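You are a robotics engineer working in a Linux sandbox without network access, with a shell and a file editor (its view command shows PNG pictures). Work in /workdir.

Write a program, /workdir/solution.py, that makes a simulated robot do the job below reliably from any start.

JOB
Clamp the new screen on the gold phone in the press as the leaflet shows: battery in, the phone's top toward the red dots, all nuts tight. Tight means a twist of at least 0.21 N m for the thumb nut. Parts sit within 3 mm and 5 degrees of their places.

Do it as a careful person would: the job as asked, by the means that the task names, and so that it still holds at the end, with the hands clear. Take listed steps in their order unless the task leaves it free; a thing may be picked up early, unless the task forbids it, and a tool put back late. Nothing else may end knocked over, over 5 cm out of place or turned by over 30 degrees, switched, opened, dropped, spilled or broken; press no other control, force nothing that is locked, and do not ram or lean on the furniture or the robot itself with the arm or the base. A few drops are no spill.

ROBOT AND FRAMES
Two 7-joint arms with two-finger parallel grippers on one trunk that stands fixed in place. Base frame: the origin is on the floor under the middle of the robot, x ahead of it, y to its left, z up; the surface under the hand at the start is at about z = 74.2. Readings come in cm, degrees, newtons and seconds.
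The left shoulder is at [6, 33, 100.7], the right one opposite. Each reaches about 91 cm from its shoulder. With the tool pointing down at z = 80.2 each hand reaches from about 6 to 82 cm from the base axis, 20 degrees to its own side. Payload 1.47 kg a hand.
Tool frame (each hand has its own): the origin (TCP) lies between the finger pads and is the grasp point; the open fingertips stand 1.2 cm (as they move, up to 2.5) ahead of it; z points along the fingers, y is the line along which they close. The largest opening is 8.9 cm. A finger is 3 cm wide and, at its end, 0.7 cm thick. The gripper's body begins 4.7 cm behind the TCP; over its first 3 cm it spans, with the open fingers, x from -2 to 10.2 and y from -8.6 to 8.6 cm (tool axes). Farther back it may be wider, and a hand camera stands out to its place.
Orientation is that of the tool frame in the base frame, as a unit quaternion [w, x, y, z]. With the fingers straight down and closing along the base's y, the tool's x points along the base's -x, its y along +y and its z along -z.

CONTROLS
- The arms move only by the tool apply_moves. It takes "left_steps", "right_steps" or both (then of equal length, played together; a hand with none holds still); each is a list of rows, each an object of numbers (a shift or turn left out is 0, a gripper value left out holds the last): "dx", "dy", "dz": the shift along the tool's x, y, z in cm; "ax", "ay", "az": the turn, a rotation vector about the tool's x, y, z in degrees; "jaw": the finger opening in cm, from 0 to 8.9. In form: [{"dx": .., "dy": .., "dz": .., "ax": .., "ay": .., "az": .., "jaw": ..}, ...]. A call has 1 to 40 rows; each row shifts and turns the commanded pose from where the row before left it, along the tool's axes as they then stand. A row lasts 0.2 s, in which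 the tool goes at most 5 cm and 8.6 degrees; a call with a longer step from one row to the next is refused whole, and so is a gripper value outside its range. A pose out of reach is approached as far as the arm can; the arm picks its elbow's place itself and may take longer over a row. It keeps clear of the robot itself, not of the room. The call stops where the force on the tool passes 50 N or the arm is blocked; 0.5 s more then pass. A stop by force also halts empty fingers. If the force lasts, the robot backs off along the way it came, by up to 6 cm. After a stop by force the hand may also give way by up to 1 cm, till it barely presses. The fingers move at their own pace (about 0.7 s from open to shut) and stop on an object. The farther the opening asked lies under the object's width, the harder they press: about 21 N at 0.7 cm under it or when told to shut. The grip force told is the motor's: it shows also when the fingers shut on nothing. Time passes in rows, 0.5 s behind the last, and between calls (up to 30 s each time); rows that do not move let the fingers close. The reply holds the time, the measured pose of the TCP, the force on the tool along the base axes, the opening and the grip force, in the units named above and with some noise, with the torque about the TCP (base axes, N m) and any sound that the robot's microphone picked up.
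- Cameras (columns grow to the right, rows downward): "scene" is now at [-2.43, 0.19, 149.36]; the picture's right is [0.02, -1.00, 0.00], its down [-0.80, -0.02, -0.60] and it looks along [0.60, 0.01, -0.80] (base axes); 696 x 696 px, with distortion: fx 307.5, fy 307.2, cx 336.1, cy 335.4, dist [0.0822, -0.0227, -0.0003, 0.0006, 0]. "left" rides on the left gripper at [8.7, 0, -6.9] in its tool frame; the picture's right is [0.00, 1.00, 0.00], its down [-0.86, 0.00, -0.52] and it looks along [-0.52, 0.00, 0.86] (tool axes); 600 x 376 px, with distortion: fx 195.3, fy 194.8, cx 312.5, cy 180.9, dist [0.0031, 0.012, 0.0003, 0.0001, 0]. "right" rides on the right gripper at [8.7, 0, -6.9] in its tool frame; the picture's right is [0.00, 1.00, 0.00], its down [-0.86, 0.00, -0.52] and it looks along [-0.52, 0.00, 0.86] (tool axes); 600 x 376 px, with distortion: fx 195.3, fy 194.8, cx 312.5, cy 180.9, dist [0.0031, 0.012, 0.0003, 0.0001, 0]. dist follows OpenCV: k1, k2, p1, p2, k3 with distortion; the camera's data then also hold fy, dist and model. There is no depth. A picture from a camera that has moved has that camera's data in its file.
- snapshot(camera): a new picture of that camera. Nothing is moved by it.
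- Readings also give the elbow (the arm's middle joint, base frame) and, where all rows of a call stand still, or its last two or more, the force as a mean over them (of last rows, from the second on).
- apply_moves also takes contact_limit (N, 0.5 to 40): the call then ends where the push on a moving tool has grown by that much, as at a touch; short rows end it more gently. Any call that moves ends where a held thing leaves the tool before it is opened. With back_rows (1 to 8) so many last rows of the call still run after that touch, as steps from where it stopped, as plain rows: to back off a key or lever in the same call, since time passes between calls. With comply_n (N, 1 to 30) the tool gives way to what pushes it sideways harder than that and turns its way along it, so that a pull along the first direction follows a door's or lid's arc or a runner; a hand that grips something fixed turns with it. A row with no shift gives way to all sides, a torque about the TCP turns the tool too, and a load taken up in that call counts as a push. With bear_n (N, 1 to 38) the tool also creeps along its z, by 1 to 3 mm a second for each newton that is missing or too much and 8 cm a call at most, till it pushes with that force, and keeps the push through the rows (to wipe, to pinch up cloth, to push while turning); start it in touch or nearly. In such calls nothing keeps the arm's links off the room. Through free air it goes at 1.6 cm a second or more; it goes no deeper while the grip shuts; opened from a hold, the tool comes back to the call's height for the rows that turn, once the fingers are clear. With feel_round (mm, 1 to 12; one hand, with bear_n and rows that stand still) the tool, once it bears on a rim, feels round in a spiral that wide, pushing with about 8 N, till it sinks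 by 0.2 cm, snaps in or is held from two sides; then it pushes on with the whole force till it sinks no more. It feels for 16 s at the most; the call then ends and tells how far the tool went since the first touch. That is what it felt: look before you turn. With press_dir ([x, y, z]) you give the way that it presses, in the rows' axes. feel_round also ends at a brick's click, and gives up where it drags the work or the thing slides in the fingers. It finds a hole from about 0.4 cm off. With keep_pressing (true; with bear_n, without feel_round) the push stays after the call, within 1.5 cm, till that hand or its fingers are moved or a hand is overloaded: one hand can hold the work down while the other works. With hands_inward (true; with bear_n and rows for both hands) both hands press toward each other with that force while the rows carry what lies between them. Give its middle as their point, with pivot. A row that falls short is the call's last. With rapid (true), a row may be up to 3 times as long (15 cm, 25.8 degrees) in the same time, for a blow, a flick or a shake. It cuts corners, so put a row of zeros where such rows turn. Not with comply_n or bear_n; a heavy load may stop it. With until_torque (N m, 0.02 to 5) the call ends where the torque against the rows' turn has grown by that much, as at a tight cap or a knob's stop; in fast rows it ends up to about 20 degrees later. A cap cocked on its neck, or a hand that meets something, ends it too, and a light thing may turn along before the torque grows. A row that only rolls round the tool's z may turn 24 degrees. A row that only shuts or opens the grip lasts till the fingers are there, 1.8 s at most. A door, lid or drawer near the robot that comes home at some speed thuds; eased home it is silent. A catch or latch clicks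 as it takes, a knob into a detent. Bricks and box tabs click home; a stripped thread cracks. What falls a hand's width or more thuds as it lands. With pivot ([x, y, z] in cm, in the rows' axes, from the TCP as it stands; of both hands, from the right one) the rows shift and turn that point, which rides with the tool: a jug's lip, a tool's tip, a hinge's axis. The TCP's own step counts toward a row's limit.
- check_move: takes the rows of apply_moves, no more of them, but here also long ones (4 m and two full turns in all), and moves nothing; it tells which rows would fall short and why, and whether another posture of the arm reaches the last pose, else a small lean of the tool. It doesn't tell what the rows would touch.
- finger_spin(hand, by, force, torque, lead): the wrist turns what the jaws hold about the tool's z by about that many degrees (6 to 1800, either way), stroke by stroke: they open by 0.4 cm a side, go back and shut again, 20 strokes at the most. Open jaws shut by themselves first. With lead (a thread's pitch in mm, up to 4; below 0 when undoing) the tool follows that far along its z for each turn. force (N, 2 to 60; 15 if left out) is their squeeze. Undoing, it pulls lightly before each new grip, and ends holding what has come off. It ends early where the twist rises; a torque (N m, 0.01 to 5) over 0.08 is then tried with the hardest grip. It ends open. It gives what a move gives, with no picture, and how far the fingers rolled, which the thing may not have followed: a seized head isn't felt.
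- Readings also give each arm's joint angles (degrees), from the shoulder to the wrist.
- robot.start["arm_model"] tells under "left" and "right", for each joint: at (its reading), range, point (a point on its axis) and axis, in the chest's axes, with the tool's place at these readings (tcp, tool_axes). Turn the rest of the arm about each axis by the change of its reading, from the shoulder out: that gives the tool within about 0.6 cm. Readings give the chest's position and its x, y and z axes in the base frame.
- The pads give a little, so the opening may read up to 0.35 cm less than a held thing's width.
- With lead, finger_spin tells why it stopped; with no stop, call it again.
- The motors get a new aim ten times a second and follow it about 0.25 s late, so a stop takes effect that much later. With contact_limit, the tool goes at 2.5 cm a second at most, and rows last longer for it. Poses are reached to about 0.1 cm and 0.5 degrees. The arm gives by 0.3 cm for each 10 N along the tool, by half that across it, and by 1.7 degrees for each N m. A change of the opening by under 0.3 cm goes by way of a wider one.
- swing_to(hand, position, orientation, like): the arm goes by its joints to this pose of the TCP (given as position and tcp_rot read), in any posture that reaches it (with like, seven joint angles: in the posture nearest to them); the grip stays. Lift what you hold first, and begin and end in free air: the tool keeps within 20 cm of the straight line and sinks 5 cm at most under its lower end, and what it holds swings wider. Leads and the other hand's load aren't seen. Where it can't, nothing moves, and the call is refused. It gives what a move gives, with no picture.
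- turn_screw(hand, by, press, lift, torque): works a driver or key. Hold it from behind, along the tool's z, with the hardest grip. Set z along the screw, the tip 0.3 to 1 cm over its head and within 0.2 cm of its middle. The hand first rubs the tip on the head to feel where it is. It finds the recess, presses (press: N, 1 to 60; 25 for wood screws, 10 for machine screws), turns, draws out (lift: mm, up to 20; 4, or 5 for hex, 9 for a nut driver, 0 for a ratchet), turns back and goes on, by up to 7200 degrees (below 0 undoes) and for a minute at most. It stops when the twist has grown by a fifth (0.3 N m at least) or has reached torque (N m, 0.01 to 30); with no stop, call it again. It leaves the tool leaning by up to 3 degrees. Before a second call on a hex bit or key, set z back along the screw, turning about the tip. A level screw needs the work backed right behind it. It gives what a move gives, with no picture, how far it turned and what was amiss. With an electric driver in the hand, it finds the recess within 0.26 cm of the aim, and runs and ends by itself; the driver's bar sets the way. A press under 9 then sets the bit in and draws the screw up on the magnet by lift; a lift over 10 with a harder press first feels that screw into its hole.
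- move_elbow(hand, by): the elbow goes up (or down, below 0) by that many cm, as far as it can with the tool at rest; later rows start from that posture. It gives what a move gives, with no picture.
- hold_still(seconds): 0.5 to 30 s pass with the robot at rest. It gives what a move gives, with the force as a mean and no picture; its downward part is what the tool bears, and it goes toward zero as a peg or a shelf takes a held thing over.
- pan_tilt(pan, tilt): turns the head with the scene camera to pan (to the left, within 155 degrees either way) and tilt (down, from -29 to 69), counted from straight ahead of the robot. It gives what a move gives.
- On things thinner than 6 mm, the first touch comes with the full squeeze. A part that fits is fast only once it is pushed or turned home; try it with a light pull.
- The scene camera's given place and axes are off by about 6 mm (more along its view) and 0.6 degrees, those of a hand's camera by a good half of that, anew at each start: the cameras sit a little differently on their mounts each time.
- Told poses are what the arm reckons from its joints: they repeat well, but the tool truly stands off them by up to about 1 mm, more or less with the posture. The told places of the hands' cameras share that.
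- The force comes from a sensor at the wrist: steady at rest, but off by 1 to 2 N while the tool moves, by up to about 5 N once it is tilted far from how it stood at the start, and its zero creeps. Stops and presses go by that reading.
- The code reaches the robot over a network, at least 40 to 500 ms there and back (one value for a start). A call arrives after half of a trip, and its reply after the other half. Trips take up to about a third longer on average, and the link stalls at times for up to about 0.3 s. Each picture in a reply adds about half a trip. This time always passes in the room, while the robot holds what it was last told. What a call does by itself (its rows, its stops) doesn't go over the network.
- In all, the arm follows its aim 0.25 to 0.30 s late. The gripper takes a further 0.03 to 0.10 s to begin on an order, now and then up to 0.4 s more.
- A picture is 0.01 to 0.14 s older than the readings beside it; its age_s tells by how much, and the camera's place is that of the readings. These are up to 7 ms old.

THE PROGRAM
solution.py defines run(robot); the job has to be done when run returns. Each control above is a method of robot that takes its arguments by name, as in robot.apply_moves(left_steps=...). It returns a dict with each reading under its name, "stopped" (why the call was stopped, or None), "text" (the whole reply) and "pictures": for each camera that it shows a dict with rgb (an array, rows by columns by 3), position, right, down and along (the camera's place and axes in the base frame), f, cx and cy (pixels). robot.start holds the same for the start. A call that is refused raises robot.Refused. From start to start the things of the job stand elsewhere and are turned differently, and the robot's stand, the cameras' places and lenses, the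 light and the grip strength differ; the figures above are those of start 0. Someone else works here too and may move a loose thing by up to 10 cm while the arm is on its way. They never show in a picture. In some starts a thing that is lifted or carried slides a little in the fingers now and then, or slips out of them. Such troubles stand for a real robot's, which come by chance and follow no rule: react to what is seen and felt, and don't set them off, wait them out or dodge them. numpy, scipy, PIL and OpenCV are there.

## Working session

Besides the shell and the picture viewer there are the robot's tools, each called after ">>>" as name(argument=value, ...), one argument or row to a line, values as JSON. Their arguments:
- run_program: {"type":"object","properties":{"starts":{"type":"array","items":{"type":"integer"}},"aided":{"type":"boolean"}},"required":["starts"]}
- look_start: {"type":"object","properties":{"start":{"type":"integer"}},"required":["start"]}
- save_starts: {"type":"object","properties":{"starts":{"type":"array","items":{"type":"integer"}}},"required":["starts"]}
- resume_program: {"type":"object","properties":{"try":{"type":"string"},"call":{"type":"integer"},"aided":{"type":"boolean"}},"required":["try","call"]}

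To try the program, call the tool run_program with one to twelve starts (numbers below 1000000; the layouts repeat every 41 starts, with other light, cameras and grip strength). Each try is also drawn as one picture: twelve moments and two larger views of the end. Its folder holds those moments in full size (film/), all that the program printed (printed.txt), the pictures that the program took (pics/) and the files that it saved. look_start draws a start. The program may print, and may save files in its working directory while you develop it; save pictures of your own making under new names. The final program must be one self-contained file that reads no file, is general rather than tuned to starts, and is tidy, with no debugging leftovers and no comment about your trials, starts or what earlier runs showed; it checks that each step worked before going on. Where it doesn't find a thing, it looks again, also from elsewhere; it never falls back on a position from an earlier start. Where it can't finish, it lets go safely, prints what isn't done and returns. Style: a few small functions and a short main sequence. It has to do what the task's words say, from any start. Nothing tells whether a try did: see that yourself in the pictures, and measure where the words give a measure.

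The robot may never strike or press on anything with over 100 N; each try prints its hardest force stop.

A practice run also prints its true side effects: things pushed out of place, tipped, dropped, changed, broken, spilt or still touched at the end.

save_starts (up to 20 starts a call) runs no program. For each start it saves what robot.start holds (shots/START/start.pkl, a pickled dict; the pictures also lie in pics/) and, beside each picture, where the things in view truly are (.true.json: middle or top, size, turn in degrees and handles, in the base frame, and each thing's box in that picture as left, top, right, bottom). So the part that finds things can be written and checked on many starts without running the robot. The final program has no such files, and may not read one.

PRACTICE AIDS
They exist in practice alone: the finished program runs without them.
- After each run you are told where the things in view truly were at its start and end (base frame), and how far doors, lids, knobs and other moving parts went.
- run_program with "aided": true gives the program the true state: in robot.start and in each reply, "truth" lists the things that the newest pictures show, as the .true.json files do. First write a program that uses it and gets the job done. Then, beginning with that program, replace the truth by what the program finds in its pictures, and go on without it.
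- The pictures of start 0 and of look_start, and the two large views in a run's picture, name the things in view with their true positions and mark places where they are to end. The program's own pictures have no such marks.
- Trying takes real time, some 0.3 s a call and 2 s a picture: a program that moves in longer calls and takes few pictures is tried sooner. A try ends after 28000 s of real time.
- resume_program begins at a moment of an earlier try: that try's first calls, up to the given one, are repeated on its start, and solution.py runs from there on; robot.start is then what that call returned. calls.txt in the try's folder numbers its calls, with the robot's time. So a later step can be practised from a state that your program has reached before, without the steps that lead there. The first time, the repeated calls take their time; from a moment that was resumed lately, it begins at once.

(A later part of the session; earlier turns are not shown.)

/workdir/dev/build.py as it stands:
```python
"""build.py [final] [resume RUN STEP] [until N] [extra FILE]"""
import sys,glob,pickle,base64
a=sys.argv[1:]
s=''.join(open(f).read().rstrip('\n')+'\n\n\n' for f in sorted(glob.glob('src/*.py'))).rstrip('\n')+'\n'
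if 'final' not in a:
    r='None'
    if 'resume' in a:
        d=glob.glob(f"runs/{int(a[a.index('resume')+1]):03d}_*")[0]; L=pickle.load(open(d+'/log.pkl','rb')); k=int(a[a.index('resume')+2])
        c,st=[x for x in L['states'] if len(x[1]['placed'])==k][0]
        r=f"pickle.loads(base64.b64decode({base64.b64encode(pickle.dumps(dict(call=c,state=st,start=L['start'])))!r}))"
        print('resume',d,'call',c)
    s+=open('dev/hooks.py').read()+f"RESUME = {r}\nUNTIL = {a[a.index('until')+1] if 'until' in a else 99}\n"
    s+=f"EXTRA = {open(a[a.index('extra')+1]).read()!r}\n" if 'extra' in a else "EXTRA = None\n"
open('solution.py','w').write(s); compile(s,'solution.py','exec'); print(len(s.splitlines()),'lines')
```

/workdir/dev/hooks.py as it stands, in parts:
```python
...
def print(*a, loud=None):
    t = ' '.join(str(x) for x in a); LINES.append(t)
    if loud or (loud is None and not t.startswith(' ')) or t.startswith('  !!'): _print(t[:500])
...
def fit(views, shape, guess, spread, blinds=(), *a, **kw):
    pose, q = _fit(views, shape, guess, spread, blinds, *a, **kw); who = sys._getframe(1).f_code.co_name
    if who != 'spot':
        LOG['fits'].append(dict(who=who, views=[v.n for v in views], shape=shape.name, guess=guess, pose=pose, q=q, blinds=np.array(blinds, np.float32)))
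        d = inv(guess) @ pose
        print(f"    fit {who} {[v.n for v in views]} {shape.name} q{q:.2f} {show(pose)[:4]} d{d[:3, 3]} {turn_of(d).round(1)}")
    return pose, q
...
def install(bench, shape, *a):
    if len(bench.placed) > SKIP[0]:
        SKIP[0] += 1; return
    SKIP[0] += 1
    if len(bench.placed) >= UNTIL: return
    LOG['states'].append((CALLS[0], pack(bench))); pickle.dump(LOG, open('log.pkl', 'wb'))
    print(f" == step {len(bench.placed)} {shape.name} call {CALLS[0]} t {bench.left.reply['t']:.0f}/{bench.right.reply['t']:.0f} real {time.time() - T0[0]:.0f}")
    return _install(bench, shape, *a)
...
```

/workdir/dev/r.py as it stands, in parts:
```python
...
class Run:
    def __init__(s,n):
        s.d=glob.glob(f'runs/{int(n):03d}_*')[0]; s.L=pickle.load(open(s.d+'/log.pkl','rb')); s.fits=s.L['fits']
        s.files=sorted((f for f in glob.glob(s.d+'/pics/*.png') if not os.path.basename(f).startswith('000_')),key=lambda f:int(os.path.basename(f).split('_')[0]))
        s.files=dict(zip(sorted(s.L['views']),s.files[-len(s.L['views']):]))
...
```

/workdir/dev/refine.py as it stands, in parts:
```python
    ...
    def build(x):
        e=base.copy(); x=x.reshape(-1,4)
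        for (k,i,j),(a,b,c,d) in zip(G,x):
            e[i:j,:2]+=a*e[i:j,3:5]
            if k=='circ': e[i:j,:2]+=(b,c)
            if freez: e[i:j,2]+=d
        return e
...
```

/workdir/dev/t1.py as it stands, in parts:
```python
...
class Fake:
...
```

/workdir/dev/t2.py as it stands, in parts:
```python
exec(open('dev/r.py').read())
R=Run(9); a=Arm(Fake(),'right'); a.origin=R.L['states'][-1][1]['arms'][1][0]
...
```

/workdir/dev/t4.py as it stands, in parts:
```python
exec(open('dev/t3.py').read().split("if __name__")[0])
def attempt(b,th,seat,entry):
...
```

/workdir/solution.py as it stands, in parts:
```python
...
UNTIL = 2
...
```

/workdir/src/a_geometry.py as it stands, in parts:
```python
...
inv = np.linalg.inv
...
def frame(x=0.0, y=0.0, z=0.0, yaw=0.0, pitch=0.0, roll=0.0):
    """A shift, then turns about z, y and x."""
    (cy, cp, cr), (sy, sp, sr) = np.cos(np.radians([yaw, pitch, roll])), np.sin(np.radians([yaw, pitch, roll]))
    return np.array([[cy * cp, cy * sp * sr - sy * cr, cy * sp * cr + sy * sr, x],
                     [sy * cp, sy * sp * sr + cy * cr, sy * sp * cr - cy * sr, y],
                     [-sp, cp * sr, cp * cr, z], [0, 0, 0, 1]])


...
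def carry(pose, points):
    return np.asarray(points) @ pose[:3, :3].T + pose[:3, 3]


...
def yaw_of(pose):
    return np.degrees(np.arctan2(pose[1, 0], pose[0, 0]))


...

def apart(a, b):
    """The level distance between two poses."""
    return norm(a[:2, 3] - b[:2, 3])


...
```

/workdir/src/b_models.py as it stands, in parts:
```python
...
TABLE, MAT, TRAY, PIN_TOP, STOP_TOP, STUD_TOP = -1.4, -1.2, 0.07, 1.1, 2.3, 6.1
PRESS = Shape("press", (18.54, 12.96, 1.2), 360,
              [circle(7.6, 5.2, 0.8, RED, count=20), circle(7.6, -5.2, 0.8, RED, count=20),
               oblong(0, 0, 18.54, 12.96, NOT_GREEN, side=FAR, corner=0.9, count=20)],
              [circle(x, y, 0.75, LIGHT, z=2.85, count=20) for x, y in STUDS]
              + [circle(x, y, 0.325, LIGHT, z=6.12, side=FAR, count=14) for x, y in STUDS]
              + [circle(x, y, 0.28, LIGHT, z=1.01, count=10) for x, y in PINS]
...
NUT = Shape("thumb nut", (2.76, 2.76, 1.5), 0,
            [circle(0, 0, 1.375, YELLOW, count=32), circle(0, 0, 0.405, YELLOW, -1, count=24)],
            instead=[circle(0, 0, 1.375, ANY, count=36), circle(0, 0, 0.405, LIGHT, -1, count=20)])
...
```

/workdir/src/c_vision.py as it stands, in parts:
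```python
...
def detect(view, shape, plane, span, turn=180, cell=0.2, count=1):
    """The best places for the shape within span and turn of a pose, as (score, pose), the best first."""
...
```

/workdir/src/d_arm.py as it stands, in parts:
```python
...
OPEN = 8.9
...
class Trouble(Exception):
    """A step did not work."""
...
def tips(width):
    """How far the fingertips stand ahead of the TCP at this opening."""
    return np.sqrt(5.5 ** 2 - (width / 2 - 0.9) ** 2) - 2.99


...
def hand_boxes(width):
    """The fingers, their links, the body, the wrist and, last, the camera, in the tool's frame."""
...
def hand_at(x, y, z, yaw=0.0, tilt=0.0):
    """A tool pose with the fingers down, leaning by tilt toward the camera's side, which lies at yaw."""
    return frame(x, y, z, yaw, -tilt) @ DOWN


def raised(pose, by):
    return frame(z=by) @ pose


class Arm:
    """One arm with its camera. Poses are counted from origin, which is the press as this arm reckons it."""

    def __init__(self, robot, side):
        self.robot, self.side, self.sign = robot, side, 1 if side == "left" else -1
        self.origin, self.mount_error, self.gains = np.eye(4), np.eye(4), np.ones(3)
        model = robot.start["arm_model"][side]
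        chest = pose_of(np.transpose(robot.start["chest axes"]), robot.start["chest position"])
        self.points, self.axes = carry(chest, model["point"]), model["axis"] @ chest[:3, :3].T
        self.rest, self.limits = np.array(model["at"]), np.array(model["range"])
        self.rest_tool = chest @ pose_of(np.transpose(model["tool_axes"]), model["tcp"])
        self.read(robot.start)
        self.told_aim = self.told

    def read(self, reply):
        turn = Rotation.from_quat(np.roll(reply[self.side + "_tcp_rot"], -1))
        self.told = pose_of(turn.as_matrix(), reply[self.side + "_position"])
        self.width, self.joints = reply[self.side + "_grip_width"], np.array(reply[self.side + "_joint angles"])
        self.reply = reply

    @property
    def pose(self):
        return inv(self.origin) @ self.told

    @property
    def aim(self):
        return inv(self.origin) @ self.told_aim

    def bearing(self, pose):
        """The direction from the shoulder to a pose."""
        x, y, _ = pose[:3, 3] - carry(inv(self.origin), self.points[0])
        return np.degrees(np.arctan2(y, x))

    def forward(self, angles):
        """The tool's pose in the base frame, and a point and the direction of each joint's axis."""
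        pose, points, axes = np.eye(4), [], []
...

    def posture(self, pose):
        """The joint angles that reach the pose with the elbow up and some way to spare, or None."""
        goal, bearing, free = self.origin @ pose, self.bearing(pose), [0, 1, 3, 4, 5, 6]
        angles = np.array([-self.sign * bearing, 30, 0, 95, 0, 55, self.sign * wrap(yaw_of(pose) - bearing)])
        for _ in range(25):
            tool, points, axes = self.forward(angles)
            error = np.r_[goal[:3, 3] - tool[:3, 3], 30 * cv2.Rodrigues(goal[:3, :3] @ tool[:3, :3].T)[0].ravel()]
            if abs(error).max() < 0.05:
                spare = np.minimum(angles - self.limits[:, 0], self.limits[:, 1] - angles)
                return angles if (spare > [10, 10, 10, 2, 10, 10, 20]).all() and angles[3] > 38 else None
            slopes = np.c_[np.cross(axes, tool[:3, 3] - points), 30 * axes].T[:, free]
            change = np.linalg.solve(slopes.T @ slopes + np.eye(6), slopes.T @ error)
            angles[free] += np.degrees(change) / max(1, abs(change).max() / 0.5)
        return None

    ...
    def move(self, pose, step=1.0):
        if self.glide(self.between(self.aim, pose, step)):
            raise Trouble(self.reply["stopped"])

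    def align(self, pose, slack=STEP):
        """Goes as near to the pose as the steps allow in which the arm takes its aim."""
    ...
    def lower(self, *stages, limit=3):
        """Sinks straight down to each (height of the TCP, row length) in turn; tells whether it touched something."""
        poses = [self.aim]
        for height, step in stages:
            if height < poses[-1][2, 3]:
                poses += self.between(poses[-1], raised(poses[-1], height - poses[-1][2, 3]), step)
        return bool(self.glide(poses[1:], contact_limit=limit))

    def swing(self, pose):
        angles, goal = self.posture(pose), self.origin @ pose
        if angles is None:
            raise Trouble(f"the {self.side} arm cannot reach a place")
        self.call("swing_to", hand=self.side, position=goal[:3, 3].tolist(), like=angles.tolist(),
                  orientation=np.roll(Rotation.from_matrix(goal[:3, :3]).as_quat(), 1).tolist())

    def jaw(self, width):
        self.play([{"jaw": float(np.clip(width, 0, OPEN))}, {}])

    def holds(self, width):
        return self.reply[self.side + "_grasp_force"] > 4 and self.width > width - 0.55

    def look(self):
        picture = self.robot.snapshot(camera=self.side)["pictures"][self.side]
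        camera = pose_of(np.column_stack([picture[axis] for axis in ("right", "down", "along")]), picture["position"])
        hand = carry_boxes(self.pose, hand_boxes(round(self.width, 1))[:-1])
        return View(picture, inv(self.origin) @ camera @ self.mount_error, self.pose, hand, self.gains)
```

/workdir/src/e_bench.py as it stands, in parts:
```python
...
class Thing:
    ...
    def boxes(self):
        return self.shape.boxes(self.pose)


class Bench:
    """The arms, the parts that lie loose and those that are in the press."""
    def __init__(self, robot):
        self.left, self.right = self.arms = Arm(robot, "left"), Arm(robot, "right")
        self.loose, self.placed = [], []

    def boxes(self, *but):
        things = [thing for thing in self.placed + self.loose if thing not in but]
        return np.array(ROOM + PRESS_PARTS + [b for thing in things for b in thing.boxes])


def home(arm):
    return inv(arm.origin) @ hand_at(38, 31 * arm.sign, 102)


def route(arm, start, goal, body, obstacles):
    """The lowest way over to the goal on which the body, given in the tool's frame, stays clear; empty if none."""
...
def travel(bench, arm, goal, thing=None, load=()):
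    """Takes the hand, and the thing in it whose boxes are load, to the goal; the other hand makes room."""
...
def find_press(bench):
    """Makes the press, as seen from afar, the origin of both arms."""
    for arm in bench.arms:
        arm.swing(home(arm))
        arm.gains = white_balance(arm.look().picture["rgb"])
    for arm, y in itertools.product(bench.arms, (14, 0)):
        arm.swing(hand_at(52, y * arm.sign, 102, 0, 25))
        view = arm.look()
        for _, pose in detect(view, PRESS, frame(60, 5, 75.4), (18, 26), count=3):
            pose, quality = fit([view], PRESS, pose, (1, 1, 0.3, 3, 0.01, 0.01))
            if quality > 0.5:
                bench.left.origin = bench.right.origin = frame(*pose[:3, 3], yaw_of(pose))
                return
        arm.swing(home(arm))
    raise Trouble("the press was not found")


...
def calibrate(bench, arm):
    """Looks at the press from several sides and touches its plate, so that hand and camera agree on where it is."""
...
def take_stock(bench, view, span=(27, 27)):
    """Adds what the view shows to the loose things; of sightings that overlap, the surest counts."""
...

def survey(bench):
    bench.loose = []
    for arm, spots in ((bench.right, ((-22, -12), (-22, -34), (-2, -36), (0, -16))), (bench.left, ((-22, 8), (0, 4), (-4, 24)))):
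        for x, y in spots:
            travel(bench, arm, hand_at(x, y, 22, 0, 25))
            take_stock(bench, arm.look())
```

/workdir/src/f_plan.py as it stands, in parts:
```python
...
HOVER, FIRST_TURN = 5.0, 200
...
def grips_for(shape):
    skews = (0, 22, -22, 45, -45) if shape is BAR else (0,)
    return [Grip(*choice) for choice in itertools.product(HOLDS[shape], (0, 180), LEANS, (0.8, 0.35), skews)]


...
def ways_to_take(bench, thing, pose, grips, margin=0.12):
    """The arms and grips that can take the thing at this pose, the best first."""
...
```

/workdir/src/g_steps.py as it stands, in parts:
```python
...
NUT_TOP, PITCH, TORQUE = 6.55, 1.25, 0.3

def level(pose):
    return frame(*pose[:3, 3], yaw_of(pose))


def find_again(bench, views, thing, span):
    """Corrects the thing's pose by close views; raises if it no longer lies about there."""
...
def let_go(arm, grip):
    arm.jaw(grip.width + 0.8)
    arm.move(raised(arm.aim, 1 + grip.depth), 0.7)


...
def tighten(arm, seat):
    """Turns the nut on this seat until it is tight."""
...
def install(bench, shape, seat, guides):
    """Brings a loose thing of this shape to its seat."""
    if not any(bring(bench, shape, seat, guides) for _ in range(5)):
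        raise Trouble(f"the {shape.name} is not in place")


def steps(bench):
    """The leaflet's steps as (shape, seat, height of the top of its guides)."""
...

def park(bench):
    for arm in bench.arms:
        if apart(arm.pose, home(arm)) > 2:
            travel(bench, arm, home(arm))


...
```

View /workdir/runs/015_start3/film.png

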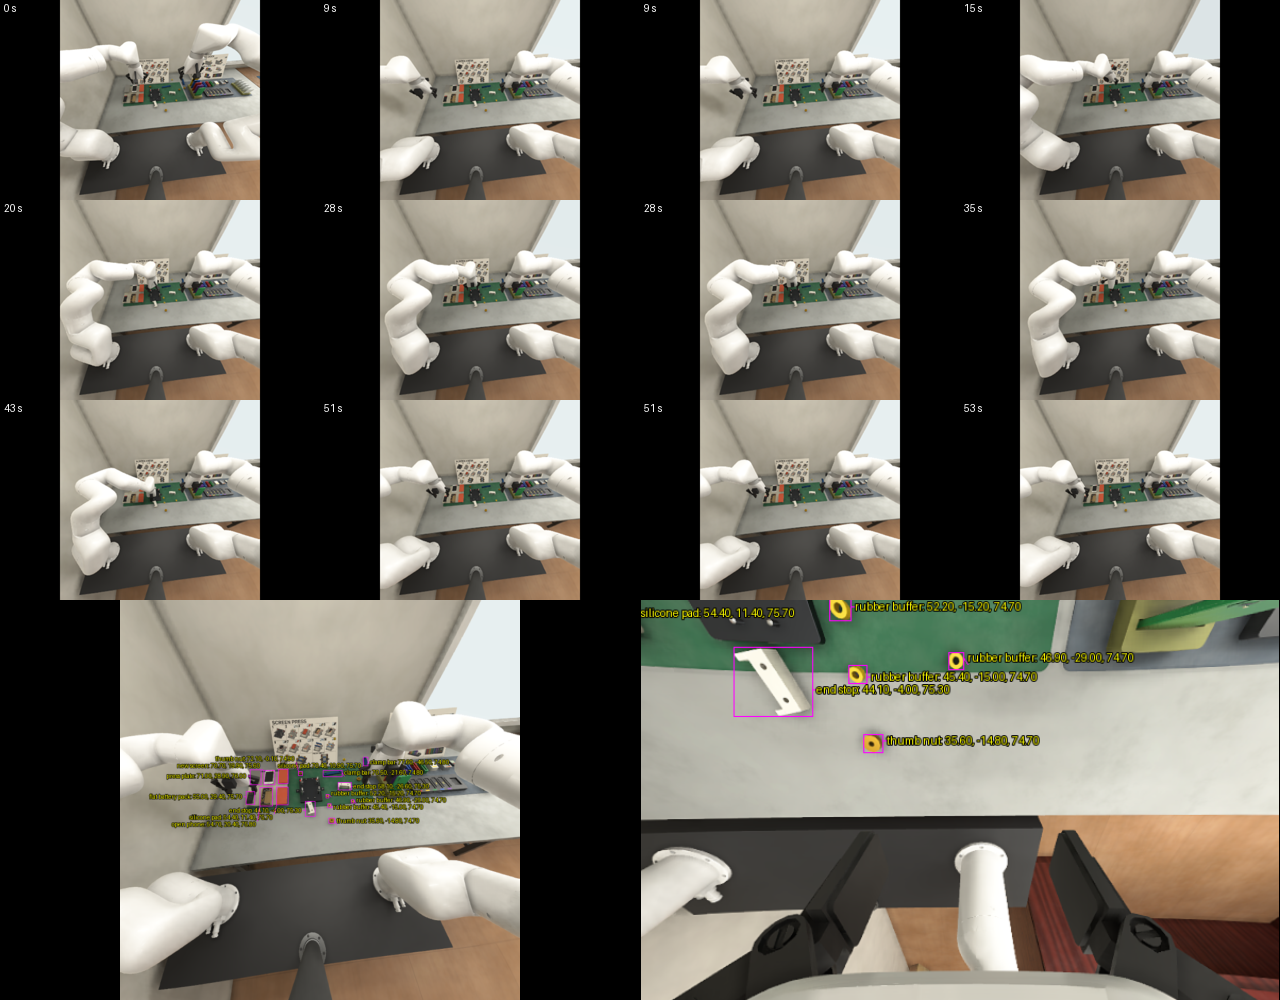

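```bash
cd /workdir && python - <<'E'
import re
def sub(f,a,b,n=1):
    s=open(f).read(); assert a in s,(f,a); open(f,'w').write(s.replace(a,b) if n==0 else s.replace(a,b,n))
d='src/d_arm.py'
sub(d,'''class Arm:
    """One arm with its camera. Poses are counted from origin, which is the press as this arm reckons it."""
''','''HOMES = {1: hand_at(-2, 33, 26), -1: hand_at(-22, -40, 27)}


class Arm:
    """One arm with its camera. Poses are counted from origin, which is the press as this arm reckons it;
    until that is found, it is a place on the bench straight ahead."""
''')
sub(d,'''        self.origin, self.mount_error, self.gains = np.eye(4), np.eye(4), np.ones(3)
''','''        self.origin, self.mount_error, self.gains = frame(60, 0, 75.4), np.eye(4), np.ones(3)
        self.home = HOMES[self.sign]
''')
sub(d,'''    def bearing(self, pose):
        """The direction from the shoulder to a pose."""
        x, y, _ = pose[:3, 3] - carry(inv(self.origin), self.points[0])
''','''    @property
    def shoulder(self):
        return carry(inv(self.origin), self.points[0])

    def bearing(self, pose):
        """The direction from the shoulder to a pose."""
        x, y, _ = pose[:3, 3] - self.shoulder
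''')
sub(d,'''    def posture(self, pose):
        """The joint angles that reach the pose with the elbow up and some way to spare, or None."""
        goal,''','''    def at_ease(self, angles):
        """Whether the joints have some way to spare and the elbow, where it leans back, keeps off the side wall."""
        spare = np.minimum(angles - self.limits[:, 0], self.limits[:, 1] - angles)
        leaning = -24 * np.sin(np.radians(angles[1]))
        return (spare > [10, 10, 10, 2, 10, 10, 20]).all() and angles[3] > 38 and leaning < max(2, 40.5 - self.shoulder[1])

    def posture(self, pose):
        """The joint angles that reach the pose with the elbow up, away from the other hand's home; else None."""
        if apart(pose, HOMES[-self.sign]) < 19:
            return None
        goal,''')
sub(d,'''                spare = np.minimum(angles - self.limits[:, 0], self.limits[:, 1] - angles)
                return angles if (spare > [10, 10, 10, 2, 10, 10, 20]).all() and angles[3] > 38 else None
''','''                return angles if self.at_ease(angles) else None
''')
e='src/e_bench.py'
sub(e,'''def home(arm):
    return inv(arm.origin) @ hand_at(38, 31 * arm.sign, 102)


''','')
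for f in ('src/e_bench.py','src/f_plan.py','src/g_steps.py','dev/t3.py','dev/t4.py'):
    s=open(f).read(); s=re.sub(r'\bhome\((\w+)\)',r'\1.home',s); open(f,'w').write(s)
sub(e,'''    for arm, y in itertools.product(bench.arms, (14, 0)):
        arm.swing(hand_at(52, y * arm.sign, 102, 0, 25))
        view = arm.look()
        for _, pose in detect(view, PRESS, frame(60, 5, 75.4), (18, 26), count=3):
            pose, quality = fit([view], PRESS, pose, (1, 1, 0.3, 3, 0.01, 0.01))
            if quality > 0.5:
                bench.left.origin = bench.right.origin = frame(*pose[:3, 3], yaw_of(pose))
                return
''','''    for arm, y in itertools.product(bench.arms, (10, -4)):
        arm.swing(hand_at(-2, y * arm.sign, 26, 0, 20))
        view = arm.look()
        for _, pose in detect(view, PRESS, frame(y=5), (18, 26), count=3):
            pose, quality = fit([view], PRESS, pose, (1, 1, 0.3, 3, 0.01, 0.01))
            if quality > 0.5:
                bench.left.origin = bench.right.origin = arm.origin @ level(pose)
                return
''')
s=open(e).read(); i=s.index('def survey(bench)')
open(e,'w').write(s[:i]+'''def look_over(bench, x, y, z, tilt=25):
    """A view from about this place, by the nearer of the hands that get there."""
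    arms = sorted(bench.arms, key=lambda arm: apart(arm.pose, frame(x, y)))
    for shift, arm in itertools.product((0, 4, -4, 8, -8, 12, -12), arms):
        pose = hand_at(x + shift, y, z, 0, tilt)
        if arm.posture(pose) is not None and route(arm, pose, arm.home, hand_boxes(OPEN), bench.boxes()):
            travel(bench, arm, pose)
            return arm.look()
    raise Trouble("no hand gets to a place to look from")


def survey(bench):
    """Looks over the whole bench for the loose things, each time from slightly other places."""
    dx, dy, z = ((0, 0, 22), (-4, 5, 18), (3, -3, 20))[bench.surveys % 3]
    bench.loose, bench.surveys = [], bench.surveys + 1
    for x, y in ((0, -16), (12, -32), (-4, -36), (-22, -34), (-22, -12), (-22, 6), (0, 4), (-4, 24)):
        take_stock(bench, look_over(bench, x + dx, y + dy, z, 35 if x > 10 else 25))
''')
sub(e,'self.loose, self.placed = [], []','self.loose, self.placed, self.surveys = [], [], 0')
g='src/g_steps.py'
sub(g,'''def level(pose):
    return frame(*pose[:3, 3], yaw_of(pose))


''','')
sub('src/a_geometry.py','''def apart(a, b):''','''def level(pose):
    return frame(*pose[:3, 3], yaw_of(pose))


def apart(a, b):''')
s=open(g).read(); i=s.index('def park(bench)')
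open(g,'w').write(s[:i]+'''def retighten(bench, nut):
    """Turns a nut once more, since those tightened after it have pressed the stack together."""
    centred = [grip for grip in grips_for(NUT) if grip.centred]
    for arm, grip in itertools.islice(ways_to_take(bench, nut, nut.pose, centred), 1):
        arm.jaw(grip.opening)
        travel(bench, arm, raised(level(nut.pose) @ grip.pose, HOVER))
        find_again(bench, [arm.look()], nut, 0.6)
        arm.align(raised(frame(*nut.pose[:3, 3]) @ hand_at(0, 0, tips(grip.opening), yaw_of(arm.aim)), 1))
        if arm.lower((NUT_TOP - 0.95 + tips(NUT.size[0]), 0.3), limit=5):
            break
        tighten(arm, nut.pose)
        let_go(arm, grip)
        return
    raise Trouble("a thumb nut could not be checked")


def withdraw(bench):
    """Takes both hands up and away; what one still holds, it first sets down under itself."""
    for arm in bench.arms:
        try:
            if arm.holds(1):
                arm.lower((TABLE + tips(arm.width), 0.4))
                arm.jaw(arm.width + 1)
            if apart(arm.pose, arm.home) > 2:
                arm.move(raised(arm.aim, max(0.0, 12 - arm.aim[2, 3])), 2)
                travel(bench, arm, arm.home)
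        except Trouble as trouble:
            print(f"The {arm.side} hand is not back:", trouble)


def run(robot):
    bench = Bench(robot)
    try:
        find_press(bench)
        for arm in bench.arms:
            calibrate(bench, arm)
        survey(bench)
        for shape, seat, guides in steps(bench):
            install(bench, shape, seat, guides)
        for nut in bench.placed[-4:]:
            retighten(bench, nut)
    except Trouble as trouble:
        print("The job is not done:", trouble)
    withdraw(bench)
''')
h='dev/hooks.py'
sub(h,"    if len(bench.placed) >= UNTIL: return\n","    if len(bench.placed) >= UNTIL: raise Trouble('until')\n")
sub('dev/r.py',"s.d=glob.glob(f'runs/{int(n):03d}_*')[0];","n,*k=str(n).split('_'); s.d=glob.glob(f'runs/{int(n):03d}_start'+(k[0] if k else '*'))[0];")
sub('dev/build.py','''d=glob.glob(f"runs/{int(a[a.index('resume')+1]):03d}_*")[0];''','''n,*kk=a[a.index('resume')+1].split('_'); d=glob.glob(f"runs/{int(n):03d}_start"+(kk[0] if kk else '*'))[0];''')
E
cat > dev/t5.py <<'E'
exec(open('dev/t1.py').read())
b=Bench(Fake(0))
for a in b.arms:
    print(a.side,[None if (p:=a.posture(q)) is None else p[[1,3]].round() for q in [a.home]+[hand_at(-2,y*a.sign,26,0,20) for y in (10,-4)]])
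for px,py in itertools.product((55,60,65),(-8,4,17)):
    for a in b.arms: a.origin=frame(px,py,75.4)
    out=[None if (p:=a.posture(a.home)) is None else p[[1,3]].round() for a in b.arms]
    for k in range(3):
      dx, dy, z = ((0, 0, 22), (-4, 5, 18), (3, -3, 20))[k]; o=[]
      for x,y in ((0, -16), (12, -32), (-4, -36), (-22, -34), (-22, -12), (-22, 6), (0, 4), (-4, 24)):
        for shift in (0, 4, -4, 8, -8, 12, -12):
            pose=hand_at(x+dx+shift,y+dy,z,0,35 if x>10 else 25)
            w=''.join(a.side[0] for a in b.arms if a.posture(pose) is not None and route(a,pose,a.home,hand_boxes(OPEN),b.boxes()))
            if w: break
        o.append(w+(str(shift) if shift else ''))
      out.append(' '.join(o))
    print(px,py,out)
E
python dev/t5.py; (python dev/t3.py 0 1 2 3 4 5 6 7 8 9 > /tmp/a.txt & python dev/t3.py 10 11 12 13 14 15 16 17 18 19 > /tmp/b.txt; wait; cat /tmp/a.txt /tmp/b.txt)
```

```text
left [array([ 8., 99.]), array([  5., 110.]), array([20., 89.])]
right [array([-30., 135.]), array([  5., 110.]), array([20., 89.])]
55 -8 [array([ -0., 109.]), array([-34., 138.]), 'lr r r r r r lr l8', 'lr r r r4 r r lr l12', 'r r r r r r lr l']
55 4 [array([ -1., 110.]), array([-42., 143.]), 'lr r r r lr r lr l', 'lr r r r lr r lr l', 'lr r r r lr lr lr l']
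55 17 [array([  4., 104.]), array([-38., 141.]), 'lr lr r r lr lr lr l', 'lr lr r r lr r lr l', 'lr r lr r lr lr lr l']
60 -8 [array([ 9., 98.]), array([-24., 131.]), 'r r r r lr r lr l', 'lr r r r lr r lr l4', 'r r r r lr lr lr l']
60 4 [array([ 9., 99.]), array([-31., 136.]), 'lr r r r lr lr lr l', 'lr r r r lr r lr l', 'lr r r r lr lr lr l']
60 17 [array([14., 92.]), array([-28., 134.]), 'lr r r r lr lr l l', 'lr lr r r lr lr l l', 'lr r lr r lr lr lr l']
65 -8 [array([20., 84.]), array([-15., 123.]), 'r r r r lr lr lr l', 'lr r r r lr r lr l', 'r r r r lr lr lr l']
65 4 [array([19., 85.]), array([-21., 128.]), 'lr r r r lr lr lr l', 'lr r r r lr r lr l', 'r r r r lr lr lr l']
65 17 [array([24., 77.]), array([-19., 126.]), 'lr r r r lr lr l l', 'lr lr r r lr lr l l', 'lr r r r lr lr l l']
0 [57.6  5. ] 4 sto:r0 sto:r0 pad:l0 pho:l0 bat:l0 scr:l0 pad:l0 pla:l0 bar:r0 bar:r0 buf:r0o buf:l0 buf:r0 buf:r0 nut:l8>r0 nut:l0 nut:r0 nut:r16>r0
1 [58.5 -0.4] 3 sto:r0 sto:r0 pad:l0 pho:l0 bat:l0 scr:l0 pad:l0 pla:l0 bar:r0 bar:r0 buf:l0 buf:r0 buf:r0 buf:r-10 nut:r0o>r0 nut:r0 nut:l0
2 [62.1  0.5] 8 sto:l0 sto:r0 pad:l0 pho:l0 bat:l0 scr:l0 pad:l0 pla:l0 bar:r8s bar:r0 buf:r0o buf:r0 buf:r0 buf:r0 nut:r0>l0 nut:r0
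3 [60.3 -4.6] 3 sto:r0 sto:r0 pad:l0 pho:l0 bat:l0 scr:l0 pad:l0 pla:l0 bar:r0 bar:r8 buf:r0 buf:r0 buf:r0 buf:r16 nut:r0 nut:r0o>r0
4 [59.1  5.3] 4 sto:l0 sto:r0 pad:l0 pho:l0 bat:l0 scr:l0 pad:l0 pla:l0 bar:r0 bar:l0 buf:r8 buf:r0 buf:r0 buf:r0 nut:r0o>l0 nut:r0
5 [62.7 -0.1] 31 sto:r8 sto:r0 pad:l0 pho:l0 bat:l0 scr:l0 pad:l0 pla:l0 bar:r0 bar:r0 buf:l0 buf:r16 buf:r24>r0 buf:r0 nut:r8>l0 nut:r0 nut:r0
6 [59.4 15.8] 15 sto:r0>l0 sto:r0o pad:l0 pho:l0 bat:l0 scr:l0 pad:l0 pla:l0 bar:l0 bar:r0 buf:l0 buf:r0 buf:l0 buf:r0>l0 nut:l0 nut:r0 nut:r0>l0
7 [58.8 -0.4] 2 sto:r0 sto:r0 pad:l0 pho:l0 bat:l0 scr:l0 pad:l0 pla:l0 bar:r0 bar:r0 buf:r0 buf:l0 buf:r0 buf:r0 nut:r0 nut:r0 nut:r0
8 [63.   4.7] 8 sto:l0 sto:r0 pad:l0 pho:l0 bat:l0 scr:l0 pad:l0 pla:l0 bar:r0 bar:r8 buf:l0 buf:r0 buf:r0 buf:r0 nut:r0>l0 nut:r0 nut:r0 nut:r16>r0
9 [58.8  3.2] 2 sto:r0 sto:r32>r0 pad:l0 pho:l0 bat:l0 scr:l0 pad:l0 pla:l0 bar:r0o bar:r0 buf:l0 buf:l0 buf:r0o buf:r0 nut:r0 nut:r0 nut:r0 nut:r0
10 [60.  10.1] 6 sto:l0 sto:r0o pad:l0 pho:l0 bat:l0 scr:l0 pad:l0 pla:l0 bar:l0 bar:r0 buf:l0 buf:r0 buf:r0 buf:r0 nut:r0o>l0 nut:r0 nut:r0 nut:r0
11 [58.8  2.9] 4 sto:r0 sto:r0 pad:l0 pho:l0 bat:l0 scr:l0 pad:l0 pla:l0 bar:r0 bar:r8s buf:r0 buf:r0 buf:r0 buf:r0 nut:r0 nut:r0o>r0 nut:r0 nut:r0
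12 [57.6  9.2] 4 sto:l0 sto:r0 pad:l0 pho:l0 bat:l0 scr:l0 pad:l0 pla:l0 bar:r0 bar:r8 buf:l0 buf:l0 buf:r0 buf:r40>r0 nut:l0 nut:r0 nut:r0
13 [57.6 -0.1] 3 sto:l0 sto:r0 pad:l0 pho:l0 bat:l0 scr:l0 pad:l0 pla:l0 bar:r0 bar:r16 buf:r0o buf:r0 buf:r0 buf:r0 nut:r0 nut:r0 nut:r0 nut:r0
14 [57.3  4.7] 4 sto:l0 sto:r0 pad:l0 pho:l0 bat:l0 scr:l0 pad:l0 pla:l0 bar:l0 bar:r0 buf:l0o buf:r16 buf:r0 buf:r0 nut:r0 nut:r0 nut:r0 nut:r8>r0
15 [61.5  9.8] 7 sto:l0 sto:r16n pad:l0 pho:l0 bat:l0 scr:l0 pad:l0 pla:l0 bar:l0o bar:r0 buf:l8 buf:r0 buf:l0 buf:r0 nut:r16>l0 nut:r0 nut:r0
16 [62.7  4.7] 6 sto:l0 sto:r0 pad:l0 pho:l0 bat:l0 scr:l0 pad:l0 pla:l0 bar:l0 bar:r0 buf:l0o buf:r0 buf:r0 buf:r8 nut:r8>l0 nut:r0 nut:r0
17 [59.1  5.3] 4 sto:l0 sto:r0 pad:l0 pho:l0 bat:l0 scr:l0 pad:l0 pla:l0 bar:r0 bar:r8 buf:l0 buf:r0 buf:r0 buf:r8 nut:l0 nut:r8>r0 nut:r0 nut:r0o>r0
18 [58.5  5.3] 3 sto:l0 sto:r0 pad:l0 pho:l0 bat:l0 scr:l0 pad:l0 pla:l0 bar:r0 bar:r0 buf:r8 buf:r0 buf:l0o buf:r0 nut:l0 nut:r0 nut:r0 nut:r0o>r0
19 [58.2  3.2] 5 sto:r0 sto:r0 pad:l0 pho:l0 bat:l0 scr:l0 pad:l0 pla:l0 bar:r0 bar:r0 buf:r0 buf:r0 buf:r48>r0 buf:r0 nut:r0o>r0 nut:r0 nut:l8>r0
```

```bash
cd /workdir && python dev/build.py
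```

```text
1180 lines
```

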